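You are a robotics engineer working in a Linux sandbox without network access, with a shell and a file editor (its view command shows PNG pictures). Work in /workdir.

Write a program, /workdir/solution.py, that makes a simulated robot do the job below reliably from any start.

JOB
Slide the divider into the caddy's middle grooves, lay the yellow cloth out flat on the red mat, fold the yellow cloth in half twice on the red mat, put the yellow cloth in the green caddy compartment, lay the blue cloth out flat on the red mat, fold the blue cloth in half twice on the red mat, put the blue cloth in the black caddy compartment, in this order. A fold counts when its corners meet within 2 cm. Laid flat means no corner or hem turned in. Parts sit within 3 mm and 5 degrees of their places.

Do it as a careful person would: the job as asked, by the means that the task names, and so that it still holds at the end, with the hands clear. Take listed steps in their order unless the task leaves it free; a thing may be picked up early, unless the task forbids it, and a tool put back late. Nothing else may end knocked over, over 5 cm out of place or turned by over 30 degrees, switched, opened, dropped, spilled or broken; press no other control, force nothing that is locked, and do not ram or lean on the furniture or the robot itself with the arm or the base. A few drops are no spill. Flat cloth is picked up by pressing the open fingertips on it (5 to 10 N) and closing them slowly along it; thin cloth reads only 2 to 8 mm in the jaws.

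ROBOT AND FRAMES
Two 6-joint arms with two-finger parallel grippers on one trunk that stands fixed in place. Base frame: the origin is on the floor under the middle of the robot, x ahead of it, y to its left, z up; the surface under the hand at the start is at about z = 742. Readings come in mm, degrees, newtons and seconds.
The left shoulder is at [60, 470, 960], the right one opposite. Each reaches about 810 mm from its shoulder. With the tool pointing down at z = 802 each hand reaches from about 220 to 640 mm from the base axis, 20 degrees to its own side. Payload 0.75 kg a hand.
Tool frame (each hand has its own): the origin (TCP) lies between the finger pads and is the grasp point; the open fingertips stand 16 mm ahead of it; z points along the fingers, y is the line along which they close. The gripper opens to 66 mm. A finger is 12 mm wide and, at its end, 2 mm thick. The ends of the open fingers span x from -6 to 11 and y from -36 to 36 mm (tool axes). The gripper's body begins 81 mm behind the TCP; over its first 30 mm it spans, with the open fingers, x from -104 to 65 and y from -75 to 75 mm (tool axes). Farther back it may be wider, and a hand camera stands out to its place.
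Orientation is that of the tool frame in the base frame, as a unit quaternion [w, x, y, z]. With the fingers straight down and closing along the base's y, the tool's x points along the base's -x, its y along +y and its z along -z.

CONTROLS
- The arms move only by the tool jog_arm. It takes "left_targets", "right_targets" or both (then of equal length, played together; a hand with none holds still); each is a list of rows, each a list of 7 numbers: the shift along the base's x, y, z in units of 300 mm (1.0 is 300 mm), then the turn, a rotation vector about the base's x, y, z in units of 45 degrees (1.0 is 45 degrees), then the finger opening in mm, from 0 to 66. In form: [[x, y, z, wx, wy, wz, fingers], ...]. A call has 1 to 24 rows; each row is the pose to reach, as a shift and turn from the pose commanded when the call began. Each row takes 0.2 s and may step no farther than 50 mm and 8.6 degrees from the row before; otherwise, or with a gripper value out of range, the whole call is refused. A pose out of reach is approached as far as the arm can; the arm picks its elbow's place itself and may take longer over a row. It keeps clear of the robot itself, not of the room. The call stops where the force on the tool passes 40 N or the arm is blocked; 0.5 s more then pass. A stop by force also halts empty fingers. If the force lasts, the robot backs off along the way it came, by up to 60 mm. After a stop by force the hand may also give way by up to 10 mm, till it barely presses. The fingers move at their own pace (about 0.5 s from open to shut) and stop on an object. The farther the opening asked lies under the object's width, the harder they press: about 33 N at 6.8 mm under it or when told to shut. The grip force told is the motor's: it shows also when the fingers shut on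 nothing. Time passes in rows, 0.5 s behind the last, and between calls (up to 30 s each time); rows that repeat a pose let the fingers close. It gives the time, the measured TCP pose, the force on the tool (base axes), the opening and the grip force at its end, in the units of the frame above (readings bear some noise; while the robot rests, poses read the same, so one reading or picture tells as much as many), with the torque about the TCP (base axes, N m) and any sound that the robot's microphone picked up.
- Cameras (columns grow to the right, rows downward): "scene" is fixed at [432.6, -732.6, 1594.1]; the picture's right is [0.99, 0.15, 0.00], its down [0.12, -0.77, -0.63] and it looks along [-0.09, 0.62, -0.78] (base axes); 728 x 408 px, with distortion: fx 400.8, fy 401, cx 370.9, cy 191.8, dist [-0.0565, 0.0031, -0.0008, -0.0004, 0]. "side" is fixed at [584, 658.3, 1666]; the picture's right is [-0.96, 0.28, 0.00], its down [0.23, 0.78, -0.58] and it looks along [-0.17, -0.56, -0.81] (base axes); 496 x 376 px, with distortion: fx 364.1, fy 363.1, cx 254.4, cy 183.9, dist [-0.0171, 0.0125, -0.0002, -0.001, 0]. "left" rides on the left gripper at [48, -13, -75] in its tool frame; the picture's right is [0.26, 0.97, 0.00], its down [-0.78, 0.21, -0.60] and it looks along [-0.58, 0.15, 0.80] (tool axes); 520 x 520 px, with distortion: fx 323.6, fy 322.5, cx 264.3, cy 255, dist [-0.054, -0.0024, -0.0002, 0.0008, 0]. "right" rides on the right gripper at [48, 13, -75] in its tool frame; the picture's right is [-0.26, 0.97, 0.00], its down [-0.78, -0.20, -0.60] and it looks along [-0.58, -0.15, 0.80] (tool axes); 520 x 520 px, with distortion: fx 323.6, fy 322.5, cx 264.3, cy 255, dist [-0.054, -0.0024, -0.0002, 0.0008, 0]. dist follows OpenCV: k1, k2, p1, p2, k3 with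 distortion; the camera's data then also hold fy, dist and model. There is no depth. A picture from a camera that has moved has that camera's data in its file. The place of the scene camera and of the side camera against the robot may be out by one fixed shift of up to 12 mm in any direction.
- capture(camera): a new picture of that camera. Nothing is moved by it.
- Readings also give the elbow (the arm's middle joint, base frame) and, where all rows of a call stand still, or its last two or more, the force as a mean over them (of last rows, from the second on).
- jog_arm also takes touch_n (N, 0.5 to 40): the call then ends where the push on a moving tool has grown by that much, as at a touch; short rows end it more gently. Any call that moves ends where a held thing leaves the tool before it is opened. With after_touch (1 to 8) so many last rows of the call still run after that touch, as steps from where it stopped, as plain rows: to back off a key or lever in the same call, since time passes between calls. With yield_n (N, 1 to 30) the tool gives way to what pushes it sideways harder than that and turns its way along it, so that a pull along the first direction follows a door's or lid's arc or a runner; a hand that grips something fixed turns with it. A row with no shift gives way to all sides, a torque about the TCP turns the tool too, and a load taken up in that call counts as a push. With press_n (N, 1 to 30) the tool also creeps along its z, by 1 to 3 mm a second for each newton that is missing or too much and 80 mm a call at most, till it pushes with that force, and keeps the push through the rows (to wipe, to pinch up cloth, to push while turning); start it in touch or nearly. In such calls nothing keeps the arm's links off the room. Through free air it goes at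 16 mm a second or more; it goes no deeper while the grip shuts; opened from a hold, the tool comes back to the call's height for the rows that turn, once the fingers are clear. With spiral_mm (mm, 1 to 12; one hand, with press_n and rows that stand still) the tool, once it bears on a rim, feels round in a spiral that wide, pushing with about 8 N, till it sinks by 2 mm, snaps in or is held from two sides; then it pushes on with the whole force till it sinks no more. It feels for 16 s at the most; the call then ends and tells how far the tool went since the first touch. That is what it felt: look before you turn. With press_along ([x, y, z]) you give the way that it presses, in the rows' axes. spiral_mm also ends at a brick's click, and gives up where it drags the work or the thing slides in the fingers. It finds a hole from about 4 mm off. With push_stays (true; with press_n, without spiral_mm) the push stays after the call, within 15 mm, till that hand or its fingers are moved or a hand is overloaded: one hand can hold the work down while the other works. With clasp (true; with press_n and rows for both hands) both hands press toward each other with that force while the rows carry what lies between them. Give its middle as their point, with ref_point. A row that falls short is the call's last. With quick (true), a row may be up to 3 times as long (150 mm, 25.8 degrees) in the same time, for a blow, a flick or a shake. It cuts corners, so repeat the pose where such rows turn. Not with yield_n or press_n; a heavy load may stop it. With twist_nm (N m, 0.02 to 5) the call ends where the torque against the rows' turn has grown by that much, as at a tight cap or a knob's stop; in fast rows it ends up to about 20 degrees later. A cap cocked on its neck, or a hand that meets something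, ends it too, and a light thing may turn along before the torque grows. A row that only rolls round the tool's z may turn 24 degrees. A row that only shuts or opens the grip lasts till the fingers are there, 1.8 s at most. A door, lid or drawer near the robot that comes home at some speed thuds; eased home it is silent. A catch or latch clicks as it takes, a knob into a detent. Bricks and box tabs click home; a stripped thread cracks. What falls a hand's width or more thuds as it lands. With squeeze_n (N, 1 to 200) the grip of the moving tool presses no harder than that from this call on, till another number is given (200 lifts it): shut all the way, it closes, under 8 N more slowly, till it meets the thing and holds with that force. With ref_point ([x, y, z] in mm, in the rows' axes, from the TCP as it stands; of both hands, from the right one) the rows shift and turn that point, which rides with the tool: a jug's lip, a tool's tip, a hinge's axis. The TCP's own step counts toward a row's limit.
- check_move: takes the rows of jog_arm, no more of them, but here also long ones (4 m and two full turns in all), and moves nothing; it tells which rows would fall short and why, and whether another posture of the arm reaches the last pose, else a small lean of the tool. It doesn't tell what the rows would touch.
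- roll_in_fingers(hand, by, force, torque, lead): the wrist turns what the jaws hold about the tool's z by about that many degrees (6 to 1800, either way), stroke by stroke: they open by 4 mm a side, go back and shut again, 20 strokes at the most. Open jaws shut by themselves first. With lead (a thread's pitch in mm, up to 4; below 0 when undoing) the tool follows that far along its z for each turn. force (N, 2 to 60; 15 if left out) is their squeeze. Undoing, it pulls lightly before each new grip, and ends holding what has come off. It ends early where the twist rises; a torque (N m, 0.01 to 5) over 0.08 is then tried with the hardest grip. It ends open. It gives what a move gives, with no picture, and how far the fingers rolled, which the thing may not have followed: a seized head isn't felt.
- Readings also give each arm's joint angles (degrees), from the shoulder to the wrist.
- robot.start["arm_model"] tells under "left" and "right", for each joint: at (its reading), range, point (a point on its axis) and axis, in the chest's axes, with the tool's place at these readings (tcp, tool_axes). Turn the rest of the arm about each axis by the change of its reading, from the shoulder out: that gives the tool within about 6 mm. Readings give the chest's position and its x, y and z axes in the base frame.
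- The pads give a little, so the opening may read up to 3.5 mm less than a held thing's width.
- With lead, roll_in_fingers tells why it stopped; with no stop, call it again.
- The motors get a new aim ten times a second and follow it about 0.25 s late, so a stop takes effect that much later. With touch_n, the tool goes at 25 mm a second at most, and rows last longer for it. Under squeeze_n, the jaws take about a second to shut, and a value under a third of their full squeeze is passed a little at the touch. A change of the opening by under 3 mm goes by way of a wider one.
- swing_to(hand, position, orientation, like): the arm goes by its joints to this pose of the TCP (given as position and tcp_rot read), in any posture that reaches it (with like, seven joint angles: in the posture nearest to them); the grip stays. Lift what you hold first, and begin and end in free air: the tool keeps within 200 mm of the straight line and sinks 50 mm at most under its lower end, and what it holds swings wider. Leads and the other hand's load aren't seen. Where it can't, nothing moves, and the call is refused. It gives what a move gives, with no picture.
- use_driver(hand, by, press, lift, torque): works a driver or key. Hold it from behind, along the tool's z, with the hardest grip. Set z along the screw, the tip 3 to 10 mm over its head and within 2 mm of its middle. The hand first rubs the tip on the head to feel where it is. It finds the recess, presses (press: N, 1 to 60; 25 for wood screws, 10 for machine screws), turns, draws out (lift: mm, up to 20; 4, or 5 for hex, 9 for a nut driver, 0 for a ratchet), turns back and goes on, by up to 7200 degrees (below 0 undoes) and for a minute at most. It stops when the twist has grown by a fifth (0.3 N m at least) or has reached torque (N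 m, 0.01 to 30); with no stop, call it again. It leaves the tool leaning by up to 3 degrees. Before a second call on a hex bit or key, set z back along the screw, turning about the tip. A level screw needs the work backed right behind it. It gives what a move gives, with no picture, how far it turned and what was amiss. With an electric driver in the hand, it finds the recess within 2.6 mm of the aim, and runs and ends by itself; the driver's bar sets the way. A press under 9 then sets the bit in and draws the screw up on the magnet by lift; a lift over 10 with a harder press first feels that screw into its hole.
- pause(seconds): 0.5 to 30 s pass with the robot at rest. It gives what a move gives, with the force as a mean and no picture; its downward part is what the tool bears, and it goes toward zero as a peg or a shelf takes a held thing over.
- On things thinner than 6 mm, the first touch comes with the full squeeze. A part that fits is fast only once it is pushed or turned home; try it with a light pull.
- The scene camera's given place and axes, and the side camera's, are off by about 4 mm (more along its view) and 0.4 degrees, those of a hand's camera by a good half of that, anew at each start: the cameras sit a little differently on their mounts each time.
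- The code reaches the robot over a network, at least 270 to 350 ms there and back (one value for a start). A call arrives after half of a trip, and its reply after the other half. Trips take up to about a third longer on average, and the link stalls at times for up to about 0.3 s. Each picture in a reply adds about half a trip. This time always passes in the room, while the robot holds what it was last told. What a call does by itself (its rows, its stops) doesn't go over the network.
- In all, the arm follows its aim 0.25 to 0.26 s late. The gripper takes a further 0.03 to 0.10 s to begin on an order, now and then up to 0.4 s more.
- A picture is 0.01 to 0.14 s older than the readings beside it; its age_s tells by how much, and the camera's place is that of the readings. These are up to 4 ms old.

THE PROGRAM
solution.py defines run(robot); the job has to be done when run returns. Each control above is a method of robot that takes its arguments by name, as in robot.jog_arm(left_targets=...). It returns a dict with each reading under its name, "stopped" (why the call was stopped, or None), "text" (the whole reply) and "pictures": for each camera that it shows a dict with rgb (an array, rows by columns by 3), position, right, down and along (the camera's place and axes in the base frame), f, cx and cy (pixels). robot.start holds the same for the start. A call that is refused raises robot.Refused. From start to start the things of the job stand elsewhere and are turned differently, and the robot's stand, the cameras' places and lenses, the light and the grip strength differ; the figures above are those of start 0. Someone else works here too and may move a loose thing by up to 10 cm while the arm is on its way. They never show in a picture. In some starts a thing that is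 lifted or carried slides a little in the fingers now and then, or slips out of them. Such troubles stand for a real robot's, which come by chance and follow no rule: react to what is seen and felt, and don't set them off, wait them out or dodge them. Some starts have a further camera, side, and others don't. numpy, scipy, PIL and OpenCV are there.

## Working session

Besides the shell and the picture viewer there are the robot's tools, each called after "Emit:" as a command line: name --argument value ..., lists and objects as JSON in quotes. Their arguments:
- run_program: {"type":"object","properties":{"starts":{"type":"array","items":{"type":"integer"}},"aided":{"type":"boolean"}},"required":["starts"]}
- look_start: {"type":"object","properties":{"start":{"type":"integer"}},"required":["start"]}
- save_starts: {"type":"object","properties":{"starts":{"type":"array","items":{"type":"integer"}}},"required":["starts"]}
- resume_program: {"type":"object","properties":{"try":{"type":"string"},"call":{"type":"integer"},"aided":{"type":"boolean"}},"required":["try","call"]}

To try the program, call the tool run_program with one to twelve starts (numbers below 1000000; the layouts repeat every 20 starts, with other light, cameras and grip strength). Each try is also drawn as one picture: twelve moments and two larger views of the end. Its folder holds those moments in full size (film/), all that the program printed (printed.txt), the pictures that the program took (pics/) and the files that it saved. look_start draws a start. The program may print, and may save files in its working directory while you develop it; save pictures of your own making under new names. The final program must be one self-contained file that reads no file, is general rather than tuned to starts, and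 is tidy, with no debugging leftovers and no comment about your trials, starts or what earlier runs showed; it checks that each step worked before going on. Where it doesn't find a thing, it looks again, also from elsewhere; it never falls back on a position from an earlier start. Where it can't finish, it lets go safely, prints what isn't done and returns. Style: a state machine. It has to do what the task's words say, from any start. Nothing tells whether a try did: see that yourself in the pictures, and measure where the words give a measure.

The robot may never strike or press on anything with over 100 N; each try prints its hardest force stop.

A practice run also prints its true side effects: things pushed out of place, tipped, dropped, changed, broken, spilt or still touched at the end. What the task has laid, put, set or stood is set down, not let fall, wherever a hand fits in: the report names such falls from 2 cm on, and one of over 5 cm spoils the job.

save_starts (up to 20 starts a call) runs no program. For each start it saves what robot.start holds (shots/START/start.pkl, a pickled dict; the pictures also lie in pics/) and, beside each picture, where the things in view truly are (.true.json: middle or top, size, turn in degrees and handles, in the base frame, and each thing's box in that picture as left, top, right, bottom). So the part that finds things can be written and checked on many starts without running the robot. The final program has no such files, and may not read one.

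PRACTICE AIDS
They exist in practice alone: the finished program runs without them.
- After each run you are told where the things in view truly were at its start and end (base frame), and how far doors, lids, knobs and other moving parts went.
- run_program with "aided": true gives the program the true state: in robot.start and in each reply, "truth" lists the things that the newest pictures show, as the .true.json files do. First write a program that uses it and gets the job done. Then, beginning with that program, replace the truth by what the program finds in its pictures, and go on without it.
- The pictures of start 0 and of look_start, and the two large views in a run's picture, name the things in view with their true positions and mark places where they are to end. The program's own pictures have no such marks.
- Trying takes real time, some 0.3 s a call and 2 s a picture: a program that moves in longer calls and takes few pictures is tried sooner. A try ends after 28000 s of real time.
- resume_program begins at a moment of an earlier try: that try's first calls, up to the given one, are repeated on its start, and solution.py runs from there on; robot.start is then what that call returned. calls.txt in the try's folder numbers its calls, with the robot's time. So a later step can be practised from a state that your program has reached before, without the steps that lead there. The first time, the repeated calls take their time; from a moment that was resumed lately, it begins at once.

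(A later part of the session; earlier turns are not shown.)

```bash
cd /workdir; cat src/e1_handling.py src/e2_machine.py src/g_job.py
```

```text
# ---------------------------------------------------------------- pinching and laying cloth

CLOTH = 296.0
PINCH = 48.0
DOWN = [0, 0, -1]


def pinch_at(rig, hand, xy, closing, opening, turn_by=0.0, z=MAT_Z):
    """The pose for a pinch there that leaves the wrist room to turn by so much, or None."""
    arm = rig.arms[hand]
    liked = arm.radial(xy) - np.clip(turn_by / 2, -70, 70)
    off = wrap(heading(closing) + 90 - liked, 180)
    for yaw in (liked + off, liked + off - math.copysign(180, off)):
        pose = arm.leaning(at(xy, z + 1), yaw, level=True, grip=opening)
        if pose and arm.within_turn(xy, yaw) == yaw and (
                not rig.holds(OTHER[hand]) or rig.clearance({hand: pose}) > 5):
            return pose
    return None


def tilted(pose, way, degrees):
    """The pose with the fingertip on that side lower than the other."""
    closing = unit(pose.matrix[:2, 1])
    return pose.but(lean=pose.lean - degrees * closing * np.sign(closing @ way)).with_tip_at(pose.tip)


def edge_pinch(rig, hand, edge, inward, bite, tilt, turn_by=0.0):
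    """A pinch with one fingertip on the mat, which takes all the layers at an edge, or None."""
    opening = bite + 13
    pose = pinch_at(rig, hand, edge + inward * (bite - opening / 2), inward, opening, turn_by)
    if pose is None:
        return None
    arm, pose = rig.arms[hand], tilted(pose, -inward, tilt)
    way = left_of(inward) * np.sign(left_of(inward) @ toward(arm.radial(edge)))
    return pose.but(lean=pose.lean + (arm.least_lean(arm.read_of(pose), way, 20) or 0) * way).with_tip_at(pose.tip)


def corner_pinch(rig, hand, corner, closing, opening, turn_by, depth=12.0):
    """A pinch so deep inside a corner, along a hem or the diagonal, as near to a direction as the arm can do it."""
    angle = math.radians(np.clip(corner.angle, 20, 170))
    choices = [(corner.tip + corner.inward * depth * min(1 / math.sin(angle / 2), 2.0), corner.inward)]
    for k, hem in enumerate(corner.edges):
        inside = left_of(hem) * (1 - 2 * k)
        choices.append((corner.tip + depth * inside + hem * (depth + np.clip(depth / math.tan(angle), 0, 18)), hem))
    poses = (pinch_at(rig, hand, outer + way * opening / 2, way, opening, turn_by)
             for outer, way in sorted(choices, key=lambda choice: -abs(choice[1] @ closing)))
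    return next((pose for pose in poses if pose is not None), None)


def viewing(pose):
    """The pose drawn back so that its camera sees the place of the pinch."""
    return pose.but(by=pose.matrix @ [25, 0, -115])


def apart(rig, poses, free=HANDS):
    """Two hands' poses, the free ones leaning about their level fingertips until the grippers are clear of each other."""
    for lean in range(0, 32, 2):
        leaning = dict(poses)
        for hand in free:
            pose, way = poses[hand], toward(poses[hand].yaw)
            way = way * np.sign(way @ (poses[OTHER[hand]].tip - pose.tip)[:2])
            leaning[hand] = pose.but(lean=pose.lean + lean * way).with_tip_at(pose.tip)
        if rig.clearance(leaning) > 18:
            break
    return leaning


def line_pinch(rig, hand, spot, inward, camera_inside=False):
    """A pinch across a line at one of its ends, or None."""
    arm, tip = rig.arms[hand], at(spot, MAT_Z + 1)
    pose = Pose(tip, heading(inward) + 180 * camera_inside, grip=PINCH).with_tip_at(tip)
    lean = arm.least_lean(arm.read_of(pose), inward, 38)
    if lean is None:
        return None
    return pose.but(lean=(lean + min(lean, 2)) * inward).with_tip_at(tip + at(inward, 0.3) * min(lean, 5))


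def touch_down(rig, poses, slopes=None, heights=(38, 19, 0)):
    """Glide the fingertips onto the cloth. No joint turns back on the way, so each stretch makes up for the last one's lag."""
    outs = {hand: toward(rig.arms[hand].radial(pose.tip)) for hand, pose in poses.items()}
    slopes = slopes or {hand: 0.3 * (out + SIDE[hand] * left_of(out)) for hand, out in outs.items()}
    for height in heights:
        ways = {hand: [pose.but(by=at(height * slopes[hand], height))] for hand, pose in poses.items()}
        if height == heights[0]:
            ways = {hand: [way[0].but(by=at(22 * unit(slopes[hand]), 52))] + way for hand, way in ways.items()}
        if rig.move(ways, step=30 if height == heights[0] else 7):
            return False
        if any(length((rig.pose(hand).tip - way[-1].tip)[:2]) > 20 for hand, way in ways.items()):
            return False
    return True


def lift_off(rig, hands, height=70):
    rig.move({hand: rig.pose(hand).but(by=height * UP) for hand in hands})


def pressed_lag(rig, hand, shift):
    """By how much pressing fingertips stay behind in a shift: only the turn of the whole arm lags."""
    sideways = toward(rig.arms[hand].radial(rig.pose(hand).position) + 90)
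    return 14 * sideways * np.clip(sideways @ shift / 6, -1, 1)


def wiping(rig, hand, spot, shift):
    """The pose of shut fingertips at a spot, from which they can slide by a shift, or None."""
    outermost = max(spot, spot + shift, key=lambda xy: length(xy - rig.arms[hand].shoulder[:2]))
    pose = rig.arms[hand].leaning(at(outermost, MAT_Z + 1), -SIDE[hand] * 60, grip=3.0)
    return pose and pose.with_tip_at(at(spot, MAT_Z + 1))


def sweep(rig, poses, shifts, rest=3):
    """Press the fingertips on the cloth and slide them, which takes its top layer along."""
    if None in poses.values():
        return
    if touch_down(rig, poses):
        count = max(math.ceil(max(map(length, shifts.values())) / 9), 4)
        steps = [(0, 0)] * rest + [(k / count, min(k / 2, 1)) for k in range(1, count + 1)] + [(1, 1), (1, 0.3)]
        rig.jog({hand: [rig.read(hand).but(by=at(share * shift + lead * pressed_lag(rig, hand, shift), 0))
                        for share, lead in steps] for hand, shift in shifts.items()}, press_n=4, press_along=DOWN)
    lift_off(rig, poses)


V = dict(slant=40, shake=0.6)


def pinch(rig, poses, shifts=None, press=7):
    """Press the open fingertips on the cloth and close them, shifting meanwhile. Gives whether all hold it."""
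    if not touch_down(rig, poses):
        return False
    rows = {}
    for hand, pose in poses.items():
        shift = (shifts or {}).get(hand, np.zeros(2))
        lag = pressed_lag(rig, hand, shift)
        rows[hand] = [rig.read(hand).but(grip=pose.grip * (1 - share), by=at(share * shift + min(3 * share, 1) * lag, 0))
                      for share in np.r_[np.zeros(6), np.arange(1, 7) / 6, 1, 1]]
    rig.jog(rows, press_n=press, press_along=DOWN, squeeze_n=40)
    if any(rig.opening(hand) > 7 for hand in poses):
        rig.jog({hand: [rig.read(hand)] * 2 for hand in poses}, press_n=7, press_along=DOWN)
    for _ in range(2):
        slack = [hand for hand in poses if rig.opening(hand) > (5 if rig.squeeze(hand) > 15 else 0.6)]
        if slack:
            rig.jog({hand: [rig.read(hand).but(grip=grip) for grip in (rig.opening(hand) + 1.5, 0, 0)] for hand in slack})
    return all(map(rig.holds, poses))


def unpinch(rig, shifts, opening):
    """Open the fingers while they press and slide, which draws the pinched ridge flat, and lift them."""
    shares = (0, 0, 0.2, 0.4, 0.6, 0.8, 1, 1)
    rig.jog({hand: [rig.read(hand).but(grip=opening * share, by=at(shift * share, 0)) for share in shares]
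             for hand, shift in shifts.items()}, press_n=6, press_along=DOWN)
    lift_off(rig, shifts, 50)


def shake(rig, hands, strength=1.0):
    """Shake the folds out of a hanging cloth."""
    heights = strength * np.array([80, 80, -40, 80, 80, -40, 80, 80, -40, 80, 0, 0])
    rig.jog({hand: [rig.read(hand).but(by=height * UP) for height in heights] for hand in hands}, quick=True)


def held_gap(rig):
    return length(rig.pose("left").tip - rig.pose("right").tip)


class Sling:
    """A cloth that hangs so far down between both hands, to be laid down by drawing it along to an end.

    The line from the right hand to the left turns to the heading chord. A travel above zero goes
    to the left of that line. The moves give whether both hands still hold.
    """

    def __init__(self, rig, end, chord, hang, travel, tilts=(0, 0)):
        self.rig, self.hang, self.tilts = rig, hang, tilts
        self.yaws = {hand: rig.pose(hand).yaw for hand in HANDS}
        self.line = (rig.pose("left").tip - rig.pose("right").tip)[:2]
        self.middle = rig.pose("right").tip[:2] + self.line / 2
        self.turn_by = wrap(chord - heading(self.line))
        self.path = travel * toward(chord + 90)
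        self.start = end - self.path

    def poses(self, spot, height, gap, turned=1, tilted=0, slant=0):
        level, rising = gap / 2 * toward(slant)
        half = at(level * toward(heading(self.line) + turned * self.turn_by), rising)
        pair = {}
        for hand, arm in self.rig.arms.items():
            tip = at(spot, MAT_Z + height) + SIDE[hand] * half
            back = tilted * self.tilts[int(self.path @ toward(arm.radial(tip)) >= 0)] * unit(self.path)
            yaw = arm.within_turn(tip, self.yaws[hand] + turned * self.turn_by)
            pair[hand] = Pose(tip, yaw, -back, 0).with_tip_at(tip)
        return apart(self.rig, pair)

    def follow(self, pairs, step, rest=0):
        stopped = self.rig.move({hand: [pair[hand] for pair in pairs] for hand in HANDS}, step, rest)
        return not stopped and all(map(self.rig.holds, HANDS))

    def lift(self, span, above=35, slant=0):
        return self.follow([self.poses(self.middle, 100, np.clip(length(self.line), span - 25, span) - 6, 0.1, slant=slant),
                            self.poses((self.middle + self.start) / 2, self.hang + max(above, 60), span - 8, 0.7, slant=slant),
                            self.poses(self.start, self.hang + above, span - 6, slant=slant)], 40, 2)

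    def lower(self, span):
        """The hem lands on a gentle slope, so that it trails."""
        landed = 1 - (self.hang - 50) / length(self.path)
        return self.follow([self.poses(self.start + share * self.path, height, span - 4, tilted=share)
                            for share, height in ((landed, self.hang - 40), (1, 7 + self.hang / 30))], 20 + self.hang / 18)

    def lay(self, span):
        return self.lift(span) and self.lower(span)

    def lay_doubled(self, span):
        """Hang it aslant first, so that the outer layer slides down to the right hand."""
        if not self.lift(span, 65 + 1.1 * V['slant'], V['slant']):
            return False
        if V['shake']: shake(self.rig, HANDS, V['shake'])
        level = self.poses(self.start + 0.07 * self.path, self.hang + 50, max(held_gap(self.rig) + 3, 146))
        return self.follow([level], 20, 4) and self.lower(max(held_gap(self.rig) + 7, 150))


def let_go(rig, hands, opening, z=MAT_Z + 4, away=(0.0, 0.0)):
    """Bring the fingertips down to a height, open them, and draw them out of the cloth."""
    ways = {}
    for hand in hands:
        now = rig.pose(hand)
        upright = now.but(lean=(0, 0)) if now.tip[2] > z + 60 and rig.clearance({}) > 90 else now
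        down = upright.with_tip_at(at(now.tip, min(z, now.tip[2])))
        opened = down.but(grip=opening)
        ways[hand] = [down, opened, opened, opened.but(by=at(away, 0) - 20 * down.matrix[:, 2]),
                      opened.but(by=at(away, 30) - 45 * down.matrix[:, 2])]
    if ways and rig.move(ways, step=36):
        rig.jog({hand: [rig.read(hand).but(grip=opening, by=height * UP) for height in (0, 0, 0, 25, 50)] for hand in hands})


# ---------------------------------------------------------------- state machines

class Machine:
    """States are methods that give the name of the next state; each may be entered only so often."""

    FIRST = None
    LIMITS = {}

    def work(self):
        """Gives whether the machine came to its goal."""
        self.visits = dict.fromkeys(self.LIMITS, 0)
        state = self.FIRST
        while state != "done":
            self.visits[state] += 1
            if self.visits[state] > self.LIMITS[state]:
                return False
            state = getattr(self, state)()
        return True


# ---------------------------------------------------------------- the whole job

class Job(Machine):
    FIRST = "find_mat"
    LIMITS = dict(find_mat=5, set_divider=1, stow_yellow=1, stow_blue=1, give_up=0)
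    STEPS = dict(set_divider="sliding the divider into the caddy's middle grooves",
                 stow_yellow="laying out, folding and stowing the yellow cloth",
                 stow_blue="laying out, folding and stowing the blue cloth")

    def __init__(self, rig):
        self.rig = rig
        self.mat = self.caddy = self.green_side = None
        self.to_do = dict(self.STEPS)

    def after(self, state, worked):
        if not worked:
            return "give_up"
        del self.to_do[state]
        return next(iter(self.to_do), "done")

    def find_mat(self):
        rig, attempt = self.rig, self.visits["find_mat"] - 1
        if attempt:
            rig.move({hand: Pose([380, side * (640 - 120 * attempt), 1060], -side * (45 + 15 * attempt))
                      for hand, side in SIDE.items()})
        mats = [find_mat(rig.picture(camera)) for camera in (HANDS if attempt > 1 else rig.fixed)]
        mats = [mat for mat in mats if mat]
        if not mats:
            return "find_mat"
        self.mat = Frame(np.mean([mat.origin for mat in mats], axis=0), np.mean([mat.yaw for mat in mats]))
        rig.calibrate(self.mat)
        return "set_divider"

    def set_divider(self):
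        job = DividerJob(self.rig, self.mat)
        worked = job.work()
        self.caddy, self.green_side = job.caddy, job.green_side
        return self.after("set_divider", worked)

    def stow_yellow(self):
        return self.after("stow_yellow", ClothJob(self.rig, self.mat, self.caddy, "yellow", self.green_side).work())

    def stow_blue(self):
        return self.after("stow_blue", ClothJob(self.rig, self.mat, self.caddy, "blue", -self.green_side).work())


def run(robot):
    rig = Rig(robot)
    job = Job(rig)
    try:
        job.work()
    except robot.Refused as refusal:
        print("A move was refused:", refusal)
    let_go(rig, [hand for hand in HANDS if rig.arms[hand].grip == 0], OPEN)
    for hand in HANDS:
        rig.park(hand)
    print("Not done: " + "; ".join(job.to_do.values()) if job.to_do else "The job is done.")
```

```bash
cd /workdir; sed -n 280,330p src/f_cloth_job.py
```

```text
            return max(corner.runs, key=lambda end: unit(end - corner.tip) @ unit(corner.tip - anchor)) - corner.tip

        def cost(corner):
            fits = corner.tip[0] - anchor[0] > 150 and 200 < length(corner.tip - anchor) < CLOTH + 10
            return (length(outer_hem(corner)) < 90) * 0.7 + (not fits) * 9 - (corner.tip[0] - anchor[0] - 200) / 100

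        corner = self.best_corner(hand, cost)
        if corner is None or corner.doubt + cost(corner) > 5 or len(self.missed) > 2:
            self.missed = []
            return "draw_out"
        turn_by = wrap(90 - heading(SIDE[hand] * (corner.tip - anchor)))
        if not (self.take({hand: corner}, {hand: unit(outer_hem(corner))}, PINCH, turn_by, 14)
                if length(outer_hem(corner)) >= 90 else self.take_along_hem(hand, corner, PINCH, turn_by, 14)):
            return "take_neighbour"
        return self.lay_open()

    def lay_open(self):
        span = np.clip(held_gap(self.rig), CLOTH - 2 * PINCH + 20, CLOTH - 24)
        Sling(self.rig, (598, self.lane), 90, 255, -345).lay(span)
        self.smoothed = 0
        return self.start_again()

    def smooth(self):
        """Lift the cloth by its near hem and draw it flat."""
        corners = self.near_corners()
        hem = corners["left"].tip - corners["right"].tip
        self.smoothed += 1
        if not self.take(corners, dict.fromkeys(HANDS, left_of(unit(hem))), PINCH, wrap(90 - heading(hem)), 10):
            return "inspect"
        if not Sling(self.rig, (284, self.lane), 90, 240, 330).lay(held_gap(self.rig) + 6):
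            return self.start_again()
        let_go(self.rig, HANDS, PINCH + 12)
        self.last, self.slid, self.tended = "smooth", 0, np.zeros(4, int)
        return "inspect"

    def shortfall(self):
        """By how much the cloth is shorter than it should be from its near hem to its far one."""
        quad = Quad(self.chart)
        lines = np.linspace(quad.corners[0], quad.corners[1], 31)[1:-1]
        steps = np.arange(-40, 360)[:, None] * unit(quad.middles[2] - quad.middles[0])
        return CLOTH - min(self.chart.covers(start + steps).sum() for start in lines[1:-1])

    def slide_by_side(self, side, distance):
        """Slide the cloth by two of its corners, outward over the side between them, squaring it up on the way."""
        shape = Folded(self.chart)
        outward, tips = -shape.inwards[side], shape.tips[[side, side + 1]]
        along, ahead = left_of(outward), tips[:, 0] * np.sign(outward[0])
        astray = self.lane - (tips + distance * outward)[:, 1].mean()
        aside = np.clip(astray - np.clip(astray, -12, 12), -0.4 * distance, 0.4 * distance)
        poses, shifts = {}, {}
        for hand in HANDS:
```

```bash
cd /workdir; cat src/c_arm.py src/d1_cloth_sight.py
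```

```text
# ---------------------------------------------------------------- arms

FINGER_PARTS = np.array([[(x, y, z) for z, xs, ys in part for x in xs for y in ys] for part in (
    ((17, (-8, 9), (-1.5, 4)), (-50, (-18, 24), (-1, 30))), ((-32, (-15, 21), (8, 60)), (-62, (-20, 26), (0, 60))))])


class Pose:
    """A hand's place, its heading about the vertical, the lean of its fingers and their opening."""

    def __init__(self, position, yaw, lean=(0.0, 0.0), grip=None):
        self.position = np.array(position, float)
        self.yaw = float(yaw)
        self.lean = np.array(lean, float)
        self.grip = grip

    @classmethod
    def of(cls, position, matrix, near_yaw):
        fingers = matrix[:, 2]
        lean = unit(fingers[:2]) * math.degrees(math.acos(np.clip(-fingers[2], -1, 1)))
        upright = turn([-lean[1], lean[0], 0]) @ matrix
        return cls(position, near_yaw + wrap(heading(-upright[:2, 0]) - near_yaw), lean)

    @property
    def matrix(self):
        return tool(self.yaw, length(self.lean), heading(self.lean))

    @property
    def tip(self):
        return self.position + self.matrix @ FINGERTIP

    def but(self, position=None, yaw=None, lean=None, grip=None, by=(0, 0, 0)):
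        return Pose((self.position if position is None else position) + np.asarray(by, float),
                    self.yaw if yaw is None else yaw, self.lean if lean is None else lean,
                    self.grip if grip is None else grip)

    def with_tip_at(self, tip):
        return self.but(by=np.asarray(tip, float) - self.tip)

    def blend(self, other, share):
        return Pose(self.position + share * (other.position - self.position),
                    self.yaw + share * (other.yaw - self.yaw), self.lean + share * (other.lean - self.lean),
                    self.grip + share * (other.grip - self.grip))


class Arm:
    """One arm's geometry, and a model of how far its readings lie from the truth.

    The model holds six joint offsets, a shift of the base and the hand camera's seat. It is learnt
    from the edges of the mat in the hand camera's pictures.
    """

    SPAN = 588.0
    PRIOR = np.r_[1.0, 0.5, 0.6, 2.5, 1.6, 2.2, 10.0, 10.0, 2.0, 2.6, 1.5, 2.6, 0.2, 0.2, 0.1]
    BALLS = np.array([[0, 50, -98, 33], [0, -50, -98, 33], [-80, 0, -85, 33], [-40, 0, -110, 25], [45, 0, -88, 27],
                      [0, 0, -105, 40], [0, 0, -150, 42], [0, 25, -50, 25], [0, -25, -50, 25], [0, 0, -5, 30]])
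    SLACK = np.diag([0.4, 0.4, 0.4, 0.05, 0.05, 0.05]) ** 2

    def __init__(self, hand, start):
        model = start["arm_model"][hand]
        points = np.array(model["point"], float)
        self.hand = hand
        self.shoulder = points[1] + start["chest position"]
        self.upper = length(points[3] - points[1])
        self.fore = length(points[5] - points[3])
        self.wrist_to_tcp = length(np.array(model["tcp"]) - points[5])
        self.grip = OPEN
        self.information = np.diag(self.PRIOR ** -2.0)
        self.evidence = np.zeros(len(self.PRIOR))
        self.errors = np.zeros(len(self.PRIOR))

    def radial(self, position):
        return heading(np.asarray(position)[:2] - self.shoulder[:2])

    def within_turn(self, position, yaw):
        """The heading nearest to this one that the wrist reaches there without going round."""
        radial = self.radial(position)
        return float(np.clip(yaw, radial - 165, radial + 165))

    def elbow_for(self, wrists):
        """Where the elbow stands, upward, for wrists at these places."""
        way = wrists - self.shoulder
        flat = np.linalg.norm(way[..., :2], axis=-1, keepdims=True)
        span = np.clip(np.linalg.norm(way, axis=-1, keepdims=True), 50, self.upper + self.fore - 1)
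        rise = (np.arctan2(way[..., 2:], flat)
                + np.arccos((self.upper ** 2 + span ** 2 - self.fore ** 2) / (2 * self.upper * span)))
        return self.shoulder + self.upper * (np.cos(rise) * way * [1, 1, 0] / flat + np.sin(rise) * UP)

    def bulk(self, pose):
        """Middles and radii of balls that fill the gripper and the forearm."""
        matrix = pose.matrix
        wrist = pose.position - self.wrist_to_tcp * matrix[:, 2]
        forearm = np.linspace(wrist, self.elbow_for(wrist), 7)
        return np.vstack([pose.position + self.BALLS[:, :3] @ matrix.T, forearm]), np.r_[self.BALLS[:, 3], [48] * 7]

    def joint_axes(self, pose):
        fingers = pose.matrix[:, 2]
        wrist = pose.position - self.wrist_to_tcp * fingers
        elbow = self.elbow_for(wrist)
        across = unit(np.cross(UP, wrist - self.shoulder))
        forearm = unit(wrist - elbow)
        return [(UP, self.shoulder), (across, self.shoulder), (across, elbow),
                (forearm, wrist), (unit(np.cross(forearm, fingers)), wrist), (fingers, wrist)]

    def least_lean(self, read, way, most):
        """How much farther a pose has to lean that way for the arm to reach it, or None."""
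        extra = np.arange(0, most, 1.0)
        leans = np.radians(read.lean + extra[:, None] * way)
        sizes = np.linalg.norm(leans, axis=1, keepdims=True) + 1e-9
        fingers = np.c_[leans / sizes * np.sin(sizes), -np.cos(sizes)]
        wrists = read.tip - (self.wrist_to_tcp + FINGERTIP[2]) * fingers
        elbows = self.elbow_for(wrists)
        forearms = (wrists - elbows) / self.fore
        across = np.cross(UP, unit(read.tip - self.shoulder))
        fits = ((np.linalg.norm(wrists - self.shoulder, axis=1) < self.SPAN)
                & (elbows[:, 2] > self.shoulder[2] + 0.22 * self.upper)
                & (np.cross(forearms, fingers) @ across > 0.17) & ((forearms * fingers).sum(axis=1) > -0.5))
        return float(extra[fits.argmax()]) if fits.any() else None

    def within_reach(self, read):
        out = toward(self.radial(read.tip))
        extra = self.least_lean(read, out, 95)
        return read.but(lean=read.lean + extra * out).with_tip_at(read.tip) if extra else read

    def leaning(self, tip, yaw, level=False, least=0.0, grip=None):
        """The most upright pose with the fingertips there, or None; if level, both are at one height."""
        out = toward(self.radial(tip))
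        way = toward(yaw) * np.sign(toward(yaw) @ out + 1e-9) if level else out
        pose = Pose(tip, yaw, least * way, grip).with_tip_at(tip)
        extra = self.least_lean(self.read_of(pose), way, 38 - least if level else 95)
        return None if extra is None else pose.but(lean=(least + extra + min(extra, 2)) * way).with_tip_at(tip)

    def aiming(self, target, yaw, tilt, distance, sight=None):
        """A pose whose camera has a point clear of the fingers, on a line of sight so far off the vertical."""
        way = toward(yaw if sight is None else sight)
        pose = Pose(target, yaw, tilt * way - 13 * toward(yaw), OPEN)
        down, ahead = distance * toward(tilt)
        return pose.but(by=at(-ahead * way, down) - pose.matrix @ [48, 0, -75])

    def error_terms(self, pose, camera=None):
        """How each of the model's numbers shifts and turns the tool, or else its camera, about the TCP."""
        terms = np.zeros((6, len(self.PRIOR)))
        for k, (axis, point) in enumerate(self.joint_axes(pose)):
            terms[:, k] = np.r_[np.radians(np.cross(axis, pose.position - point)), axis]
        terms[:3, 6:9] = np.eye(3)
        if camera is not None:
            terms[:3, 9:12] = pose.matrix
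            for k, axis in enumerate(pose.matrix.T):
                terms[:, 12 + k] = np.r_[np.radians(np.cross(axis, pose.position - camera)), axis]
        return terms

    def _moved(self, pose, sign):
        error = sign * self.error_terms(pose) @ self.errors
        return Pose.of(pose.position + error[:3], turn(error[3:]) @ pose.matrix, pose.yaw).but(grip=pose.grip)

    def true_of(self, read):
        return self._moved(read, 1)

    def read_of(self, true):
        return self._moved(true, -1)

    def learn(self, view, read, mat):
        fit = fit_to_mat(view, mat, read.position, 20.0, 6.0)
        if fit is None:
            return False
        terms = self.error_terms(read, view.position)
        noise = 0.2 * fit[1] + self.SLACK
        surprise = fit[0] - terms @ self.errors
        spread = noise + terms @ np.linalg.solve(self.information, terms.T)
        if surprise @ np.linalg.solve(spread, surprise) > 60:
            return False
        self.information += terms.T @ np.linalg.solve(noise, terms)
        self.evidence += terms.T @ np.linalg.solve(noise, fit[0])
        self.errors = np.linalg.solve(self.information, self.evidence)
        return True

    def place_camera(self, view, read):
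        error = self.error_terms(read, view.position) @ self.errors
        view.correct(error[:3], turn(error[3:]), read.position)


class Rig:
    """The robot: moves given as true poses, and pictures with true camera poses."""

    def __init__(self, robot):
        self.robot = robot
        self.reading = robot.start
        self.arms = {hand: Arm(hand, robot.start) for hand in HANDS}
        self.fixed = {name: None for name in ("scene", "side") if name in robot.start["pictures"]}
        self.casts = {}

    def read(self, hand):
        w, x, y, z = self.reading[hand + "_tcp_rot"]
        position = np.array(self.reading[hand + "_position"], float)
        pose = Pose.of(position, Rotation.from_quat([x, y, z, w]).as_matrix(), self.arms[hand].radial(position))
        return pose.but(grip=self.arms[hand].grip)

    def pose(self, hand):
        return self.arms[hand].true_of(self.read(hand))

    def opening(self, hand):
        return float(self.reading[hand + "_opening"])

    def clearance(self, poses):
        """The gap between the two grippers and forearms; a hand with no pose given stays as it is."""
        (left, left_radii), (right, right_radii) = (self.arms[hand].bulk(poses.get(hand) or self.pose(hand))
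                                                    for hand in HANDS)
        return float((np.linalg.norm(left[:, None] - right, axis=2) - left_radii[:, None] - right_radii).min())

    def way_aside(self, hand):
        """The way that takes a hand up and out to its own side."""
        now = self.pose(hand)
        return [now.but(by=UP * max(0, 900 - now.position[2])), Pose([350, SIDE[hand] * 400, 1050], -SIDE[hand] * 45)]

    def park(self, hand):
        return self.move({hand: self.way_aside(hand)})

    def untangle(self, hand):
        """Swing an arm whose wrist has flipped over back to its usual posture."""
        joints = self.reading[hand + "_joint angles"]
        if abs(joints[4]) < 100 and joints[5] > -5:
            return
        self.move({hand: self.pose(hand).but(by=80 * UP)})
        x, y, z, w = Rotation.from_matrix(tool(-SIDE[hand] * 45)).as_quat()
        self.reading = self.robot.swing_to(hand=hand, position=[380.0, SIDE[hand] * 300, 1020.0],
                                           orientation=[w, x, y, z], like=[28, 0, 0, 100, 0, 80, -17])

    def picture(self, camera):
        view = View(self.robot.capture(camera=camera)["pictures"][camera], self.casts.get(camera))
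        self.casts[camera] = view.cast
        return view

    def look(self, camera, learn_from=None):
        view = self.picture(camera)
        if camera in HANDS:
            if learn_from is not None:
                self.arms[camera].learn(view, self.read(camera), learn_from)
            self.arms[camera].place_camera(view, self.read(camera))
            pose = self.pose(camera)
            for part in FINGER_PARTS + [0, self.opening(camera) / 2, 0]:
                for side in (1, -1):
                    view.blank_out(pose.position + part * [1, side, 1] @ pose.matrix.T)
        elif self.fixed[camera] is not None:
            view.correct(self.fixed[camera][:3], turn(self.fixed[camera][3:]), view.position)
        return view

    def calibrate(self, mat):
        """Learn from the mat's edges where the hands and all the cameras truly are."""
        for x, y, z, yaw, lean in ((-150, 170, 900, -35, 0), (-40, 200, 880, -70, 24), (170, 210, 900, -135, 0),
                                   (50, 220, 960, -105, 0), (-110, 200, 1064, -62, 0)):
            self.move({hand: self.arms[hand].leaning(at(mat.world([x, y * side]), z), yaw * side, least=lean, grip=OPEN)
                       for hand, side in SIDE.items()})
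            for hand in HANDS:
                self.look(hand, mat)
        for camera in self.fixed:
            view = self.picture(camera)
            fit = fit_to_mat(view, mat, view.position, 12.0, 0.5)
            self.fixed[camera] = fit and fit[0]

    def jog(self, rows, **options):
        """Play rows of poses as they are to be read, as shifts from the present readings."""
        targets = {}
        for hand, poses in rows.items():
            now = self.read(hand)
            targets[hand + "_targets"] = [
                [*map(float, (pose.position - now.position) / 300),
                 *map(float, turn_vector(pose.matrix @ now.matrix.T) / 45), float(np.clip(pose.grip, 0, OPEN))]
                for pose in poses]
        try:
            self.reading = self.robot.jog_arm(**targets, **options)
        except self.robot.Refused as refusal:
            return str(refusal)
        for hand, poses in rows.items():
            self.arms[hand].grip = poses[-1].grip
        return self.reading["stopped"]

    def pause(self, seconds):
        self.reading = self.robot.pause(seconds=seconds)

    def rows_along(self, ways, step):
        """Rows that take the hands together through their true poses, leaning where the reach asks for it."""
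        rows = [{hand: self.read(hand) for hand in ways}]
        for k in range(max(map(len, ways.values()))):
            goals = {}
            for hand, way in ways.items():
                goal = self.arms[hand].read_of(way[min(k, len(way) - 1)])
                radial = self.arms[hand].radial(goal.position)
                goals[hand] = goal.but(yaw=radial + wrap(goal.yaw - radial),
                                       grip=rows[-1][hand].grip if goal.grip is None else goal.grip)
            for row in steps_between(rows[-1], goals, step, 7.0):
                row = {hand: self.arms[hand].within_reach(pose) for hand, pose in row.items()}
                rows += steps_between(rows[-1], row, 48.0, 8.0)
        return rows[1:]

    def move(self, ways, step=44.0, rest=0, **options):
        """Take the hands through their true poses. Gives why they stopped short, or None."""
        rows = self.rows_along({hand: way if isinstance(way, list) else [way] for hand, way in ways.items()}, step)
        gap = min(self.clearance({hand: self.arms[hand].true_of(pose) for hand, pose in row.items()}) for row in rows)
        idle = [hand for hand in HANDS if hand not in ways and self.arms[hand].grip > 0]
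        if idle and gap < min(40, self.clearance({}) - 3):
            self.park(idle[0])
        elif gap < min(-12, self.clearance({}) - 3):
            return "the other arm is in the way"
        rows += rows[-1:] * rest
        for _ in range(len(rows) // 20 + 4):
            now = {hand: self.read(hand) for hand in ways}
            now = {hand: pose.but(yaw=rows[0][hand].yaw + wrap(pose.yaw - rows[0][hand].yaw))
                   for hand, pose in now.items()}
            rows = steps_between(now, rows[0], 49.0, 8.2) + rows[1:]
            stopped = self.jog({hand: [row[hand] for row in rows[:24]] for hand in ways}, **options)
            cut = re.search(r"in row (\d+).*left the tool|out of reach.*?row (\d+)", self.reading["text"])
            if stopped and "left the tool" not in stopped:
                return stopped
            if cut and stopped and any(rows[0][hand].grip == rows[-1][hand].grip == 0 and not self.holds(hand)
                                       for hand in ways):
                return stopped
            rows = rows[int(cut.group(1) or cut.group(2)) if cut else 24:]
            if not rows:
                return None
        return "out of reach"

    def holds(self, hand):
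        return self.arms[hand].grip == 0 and self.opening(hand) > 0.6 and self.squeeze(hand) > 1.0

    def squeeze(self, hand):
        return float(self.reading[hand + "_gripper_force"])


def steps_between(starts, goals, step, twist):
    """Even steps of the hands from one set of poses to another."""
    count = 1
    for hand, start in starts.items():
        goal = goals[hand]
        turned = math.hypot(goal.yaw - start.yaw, length(goal.lean - start.lean))
        turned *= 1 + max(length(start.lean), length(goal.lean)) / 300
        count = max(count, math.ceil(length(goal.position - start.position) / step), math.ceil(turned / twist))
    return [{hand: start.blend(goals[hand], k / count) for hand, start in starts.items()} for k in range(1, count + 1)]


# ---------------------------------------------------------------- the cloth as seen from above

class Chart:
    """Where a cloth lies, from several views, on a grid of millimetres in the mat's frame."""

    LOW = np.array([-270, -222])
    HIGH = np.array([330, 520])

    def __init__(self, mat, colour, views, z=MAT_Z + 1.5):
        self.mat = mat
        local = np.stack(np.meshgrid(*map(np.arange, self.LOW, self.HIGH), indexing="ij"), axis=-1)
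        points = np.concatenate([mat.world(local), np.full((*local.shape[:2], 1), z)], axis=-1)
        on_mat = (np.abs(local) < MAT_HALF - 2).all(axis=-1)
        cloth_votes, bare_votes = np.zeros((2, *on_mat.shape))
        for view in views:
            seen = view.colours_at(points)
            cloth = self.cloth_in(seen, colour)
            other = seen.is_blue() if colour == "yellow" else seen.is_yellow()
            bare = ~cloth & (seen.is_mat() | other | (seen.is_table() & ~on_mat))
            weight = view.sharpness_at(points)
            cloth_votes += weight * cloth
            bare_votes += weight * bare
        self.bare = bare_votes * 1.5 > cloth_votes
        self.mask = ndimage.binary_fill_holes(largest_part(morph(cloth_votes > bare_votes * 1.5, cv2.MORPH_OPEN, 2)))
        self.area = int(self.mask.sum())
        self.middle = mat.world(np.argwhere(self.mask).mean(axis=0) + self.LOW) if self.area else None

    @staticmethod
    def cloth_in(seen, colour):
        if colour == "yellow":
            core = morph(seen.is_yellow(), cv2.MORPH_OPEN, 2)
            return morph(core, cv2.MORPH_DILATE, 4) & (seen.blue < -0.55) & (seen.bright > 25)
        core = morph(morph(seen.is_blue(), cv2.MORPH_OPEN, 2), cv2.MORPH_CLOSE, 11) & ~seen.is_mat()
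        rim = morph(core, cv2.MORPH_DILATE, 4) & morph(seen.is_mat(), cv2.MORPH_DILATE, 6)
        return core | (rim & (seen.red < 0.28) & (seen.bright > 50))

    def cells(self, xy):
        return np.moveaxis(self.mat.local(xy) - self.LOW, -1, 0)

    def covers(self, xy):
        return ndimage.map_coordinates(self.mask, self.cells(np.atleast_2d(xy)), order=0)

    def is_bare(self, xy):
        return ndimage.map_coordinates(self.bare, self.cells(np.atleast_2d(xy)), order=0)

    def has_left(self, earlier):
        """Whether the cloth has gone from where an earlier chart showed it."""
        return (morph(earlier.mask, cv2.MORPH_ERODE, 15) & self.bare).sum() > 1200

    def outline(self):
        """Points a millimetre apart, anticlockwise, and whether bare ground is seen next to each."""
        contour = max(cv2.findContours(self.mask.astype(np.uint8), cv2.RETR_EXTERNAL, cv2.CHAIN_APPROX_NONE)[0], key=len)
        points = self.mat.world(contour[:, 0, ::-1] + self.LOW)
        if cv2.contourArea(points.astype(np.float32), oriented=True) < 0:
            points = points[::-1]
        points = ndimage.gaussian_filter1d(points, 1.5, axis=0, mode="wrap")
        points = np.vstack([points, points[:1]])
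        run = np.r_[0, np.cumsum(np.linalg.norm(np.diff(points, axis=0), axis=1))]
        points = np.column_stack([np.interp(np.arange(run[-1]), run, points[:, k]) for k in (0, 1)])
        along = np.roll(points, -3, axis=0) - np.roll(points, 3, axis=0)
        outward = along[:, ::-1] * [1, -1] / np.linalg.norm(along, axis=1, keepdims=True)
        return points + 0.5 * outward, self.is_bare(points + 6 * outward)

    def corners(self, reach=38):
        """The outline's corners, judged by so many millimetres of it on either side."""
        points, free = self.outline()
        arm = round(0.57 * reach)
        ahead, behind = np.roll(points, -arm, axis=0) - points, points - np.roll(points, arm, axis=0)
        bend = wrap(np.degrees(np.arctan2(ahead[:, 1], ahead[:, 0]) - np.arctan2(behind[:, 1], behind[:, 0])))
        peaks = np.nonzero((bend > 35) & (bend == ndimage.maximum_filter1d(bend, 2 * arm + 1, mode="wrap")))[0]
        return [Corner(np.roll(points, -k, axis=0), np.roll(free, -k), reach) for k in peaks]


def fit_line(points):
    middle = points.mean(axis=0)
    way = np.linalg.svd(points - middle, full_matrices=False)[2][0]
    way = way * np.sign(way @ (points[-1] - points[0]))
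    return middle, way, float(np.std((points - middle) @ left_of(way)))


def meeting(point, way, other_point, other_way):
    return point + way * ((other_point - point) @ left_of(other_way)) / (way @ left_of(other_way) + 1e-9)


class Corner:
    """A point of the outline with the two edges that leave it; the cloth lies to the left of the first."""

    def __init__(self, points, free, reach):
        self.reach = reach
        sides = points, np.roll(points[::-1], 1, axis=0)
        lines = [fit_line(side[3 + reach // 16:reach]) for side in sides]
        self.edges = [line[1] for line in lines]
        self.angle = (heading(self.edges[1]) - heading(self.edges[0])) % 360
        crossing = meeting(*lines[0][:2], *lines[1][:2])
        self.bluntness = length(crossing - points[0]) + lines[0][2] + lines[1][2]
        self.tip = crossing if length(crossing - points[0]) < 7 else points[0]
        self.inward = toward(heading(self.edges[0]) + self.angle / 2)
        self.free = float(np.r_[free[:reach], free[-reach:]].mean())
        self.runs = [self.straight_run(side) for side in sides]

    @staticmethod
    def straight_run(side):
        """The farthest point to which the outline keeps near a straight line."""
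        end = 30
        for k in range(35, min(len(side) // 2, 420), 5):
            if np.abs((side[:k] - side[0]) @ left_of(unit(side[k] - side[0]))).max() > 4 + 0.025 * k:
                break
            end = k
        return side[end]

    @property
    def doubt(self):
        """Near zero for a true corner of the cloth that lies flat."""
        return abs(self.angle - 90) / 20 + self.bluntness / 4 + 4 * (1 - self.free)


class Quad:
    """The four-sided figure nearest to a cloth's outline; side k runs anticlockwise from corner k."""

    def __init__(self, chart):
        points, free = chart.outline()
        box = cv2.boxPoints(cv2.minAreaRect(points.astype(np.float32))).astype(float)
        if cv2.contourArea(box.astype(np.float32), oriented=True) < 0:
            box = box[::-1]
        lines = [self.side_near(points, start, end) for start, end in zip(box, np.roll(box, -1, axis=0))]
        corners = np.array([meeting(*lines[k - 1], *lines[k]) for k in range(4)])
        self.corners = np.roll(corners, -int(np.argmin(corners[:, 0] + np.roll(corners[:, 0], -1))), axis=0)
        self.edges = np.roll(self.corners, -1, axis=0) - self.corners
        self.sides = np.linalg.norm(self.edges, axis=1)
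        self.middles = self.corners + self.edges / 2
        self.missing = np.linalg.norm(points - self.corners[:, None], axis=2).min(axis=1)
        depths = [(points - corner) @ left_of(unit(edge)) for corner, edge in zip(self.corners, self.edges)]
        self.ragged = float(np.abs(np.min(depths, axis=0)).max())
        between = np.linalg.norm(points - self.corners[:, None], axis=2).min(axis=0) > 35
        self.wavy = float(np.abs(np.min(depths, axis=0))[between].max(initial=0))
        self.free = float(free.mean())

    @staticmethod
    def side_near(points, start, end):
        way = unit(end - start)
        share, depth = (points - start) @ way / length(end - start), (points - start) @ left_of(way)
        near = (np.abs(share - 0.5) < 0.42) & (depth < min(0.4 * depth.max(), 0.4 * length(end - start)))
        return fit_line(points[near])[:2] if near.sum() > 10 else (start, way)


class Folded:
    """A folded cloth's four tips, numbered like a Quad's corners, and the middles of its edges."""

    def __init__(self, chart):
        points, free = chart.outline()
        (x, y), self.size, angle = cv2.minAreaRect(points.astype(np.float32))
        ways = [toward(wrap(angle, 90) + 135 + 90 * k) for k in range(4)]
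        places = [int(np.argmax(points @ way)) for way in ways]
        self.tips = points[places]
        self.sides = np.linalg.norm(np.roll(self.tips, -1, axis=0) - self.tips, axis=1)
        self.middles, self.inwards, self.bulges = [], [], []
        for start, end in zip(places, np.roll(places, -1)):
            edge = np.roll(points, -start, axis=0)[:(end - start) % len(points) + 1]
            along = unit(edge[-1] - edge[0])
            self.middles.append(edge[np.argmin(np.abs((edge - (edge[0] + edge[-1]) / 2) @ along))])
            self.inwards.append(left_of(along))
            self.bulges.append(float(np.abs((edge - edge[0]) @ left_of(along)).max()))
        self.free = float(free.mean())

    def top_corner(self, view, tip, z):
        """The way from a tip to the corner of the top layer, whose hems are the innermost in a close view."""
        along = unit(self.tips[(tip + 1) % 4] - self.tips[tip] + left_of(self.tips[tip] - self.tips[tip - 1]))
        ways, depths = np.array([left_of(along), along]), np.zeros(2)
        for k in (0, 1, 0):
            start = 18 + depths[1 - k]
            depths[k] = max([0] + hems_in(view, at(self.tips[tip], z), ways[1 - k], ways[k], np.arange(start, start + 50)))
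        return depths @ ways


def hems_in(view, tip, along, inward, runs):
    """How far inside a tip the thin dark lines begin that run along an edge of the cloth."""
    depths = np.arange(-16, 64, 0.5)
    spots = tip + runs[:, None, None] * at(along, 0) + depths[:, None] * at(inward, 0)
    pixels = view.project(spots.reshape(-1, 3)).reshape(len(runs), -1, 2)
    light = np.log(view.sample(view.rgb.max(axis=2) * view.clear, pixels) + 5)
    outer, inner, depths = light[:, :-8], light[:, 8:], depths[4:-4]
    dark = np.clip(10 * (np.minimum(outer, inner) - light[:, 4:-4]) - 2 * np.abs(outer - inner), -0.5, 1)
    found = []
    while True:
        totals = dark.copy()
        for k in range(1, len(runs)):
            totals[k] += ndimage.maximum_filter1d(totals[k - 1], 3)
        if totals[-1].max() < 0.48 * len(runs):
            return found
        line = [depths[totals[-1].argmax()]]
        for row in totals[-2::-1]:
            line.insert(0, depths[np.where(np.abs(depths - line[0]) < 0.6, row, -np.inf).argmax()])
        dark[np.abs(depths - np.array(line)[:, None]) <= 2] = -0.2
        found.append(np.polyfit(runs, line, 1)[1])
```

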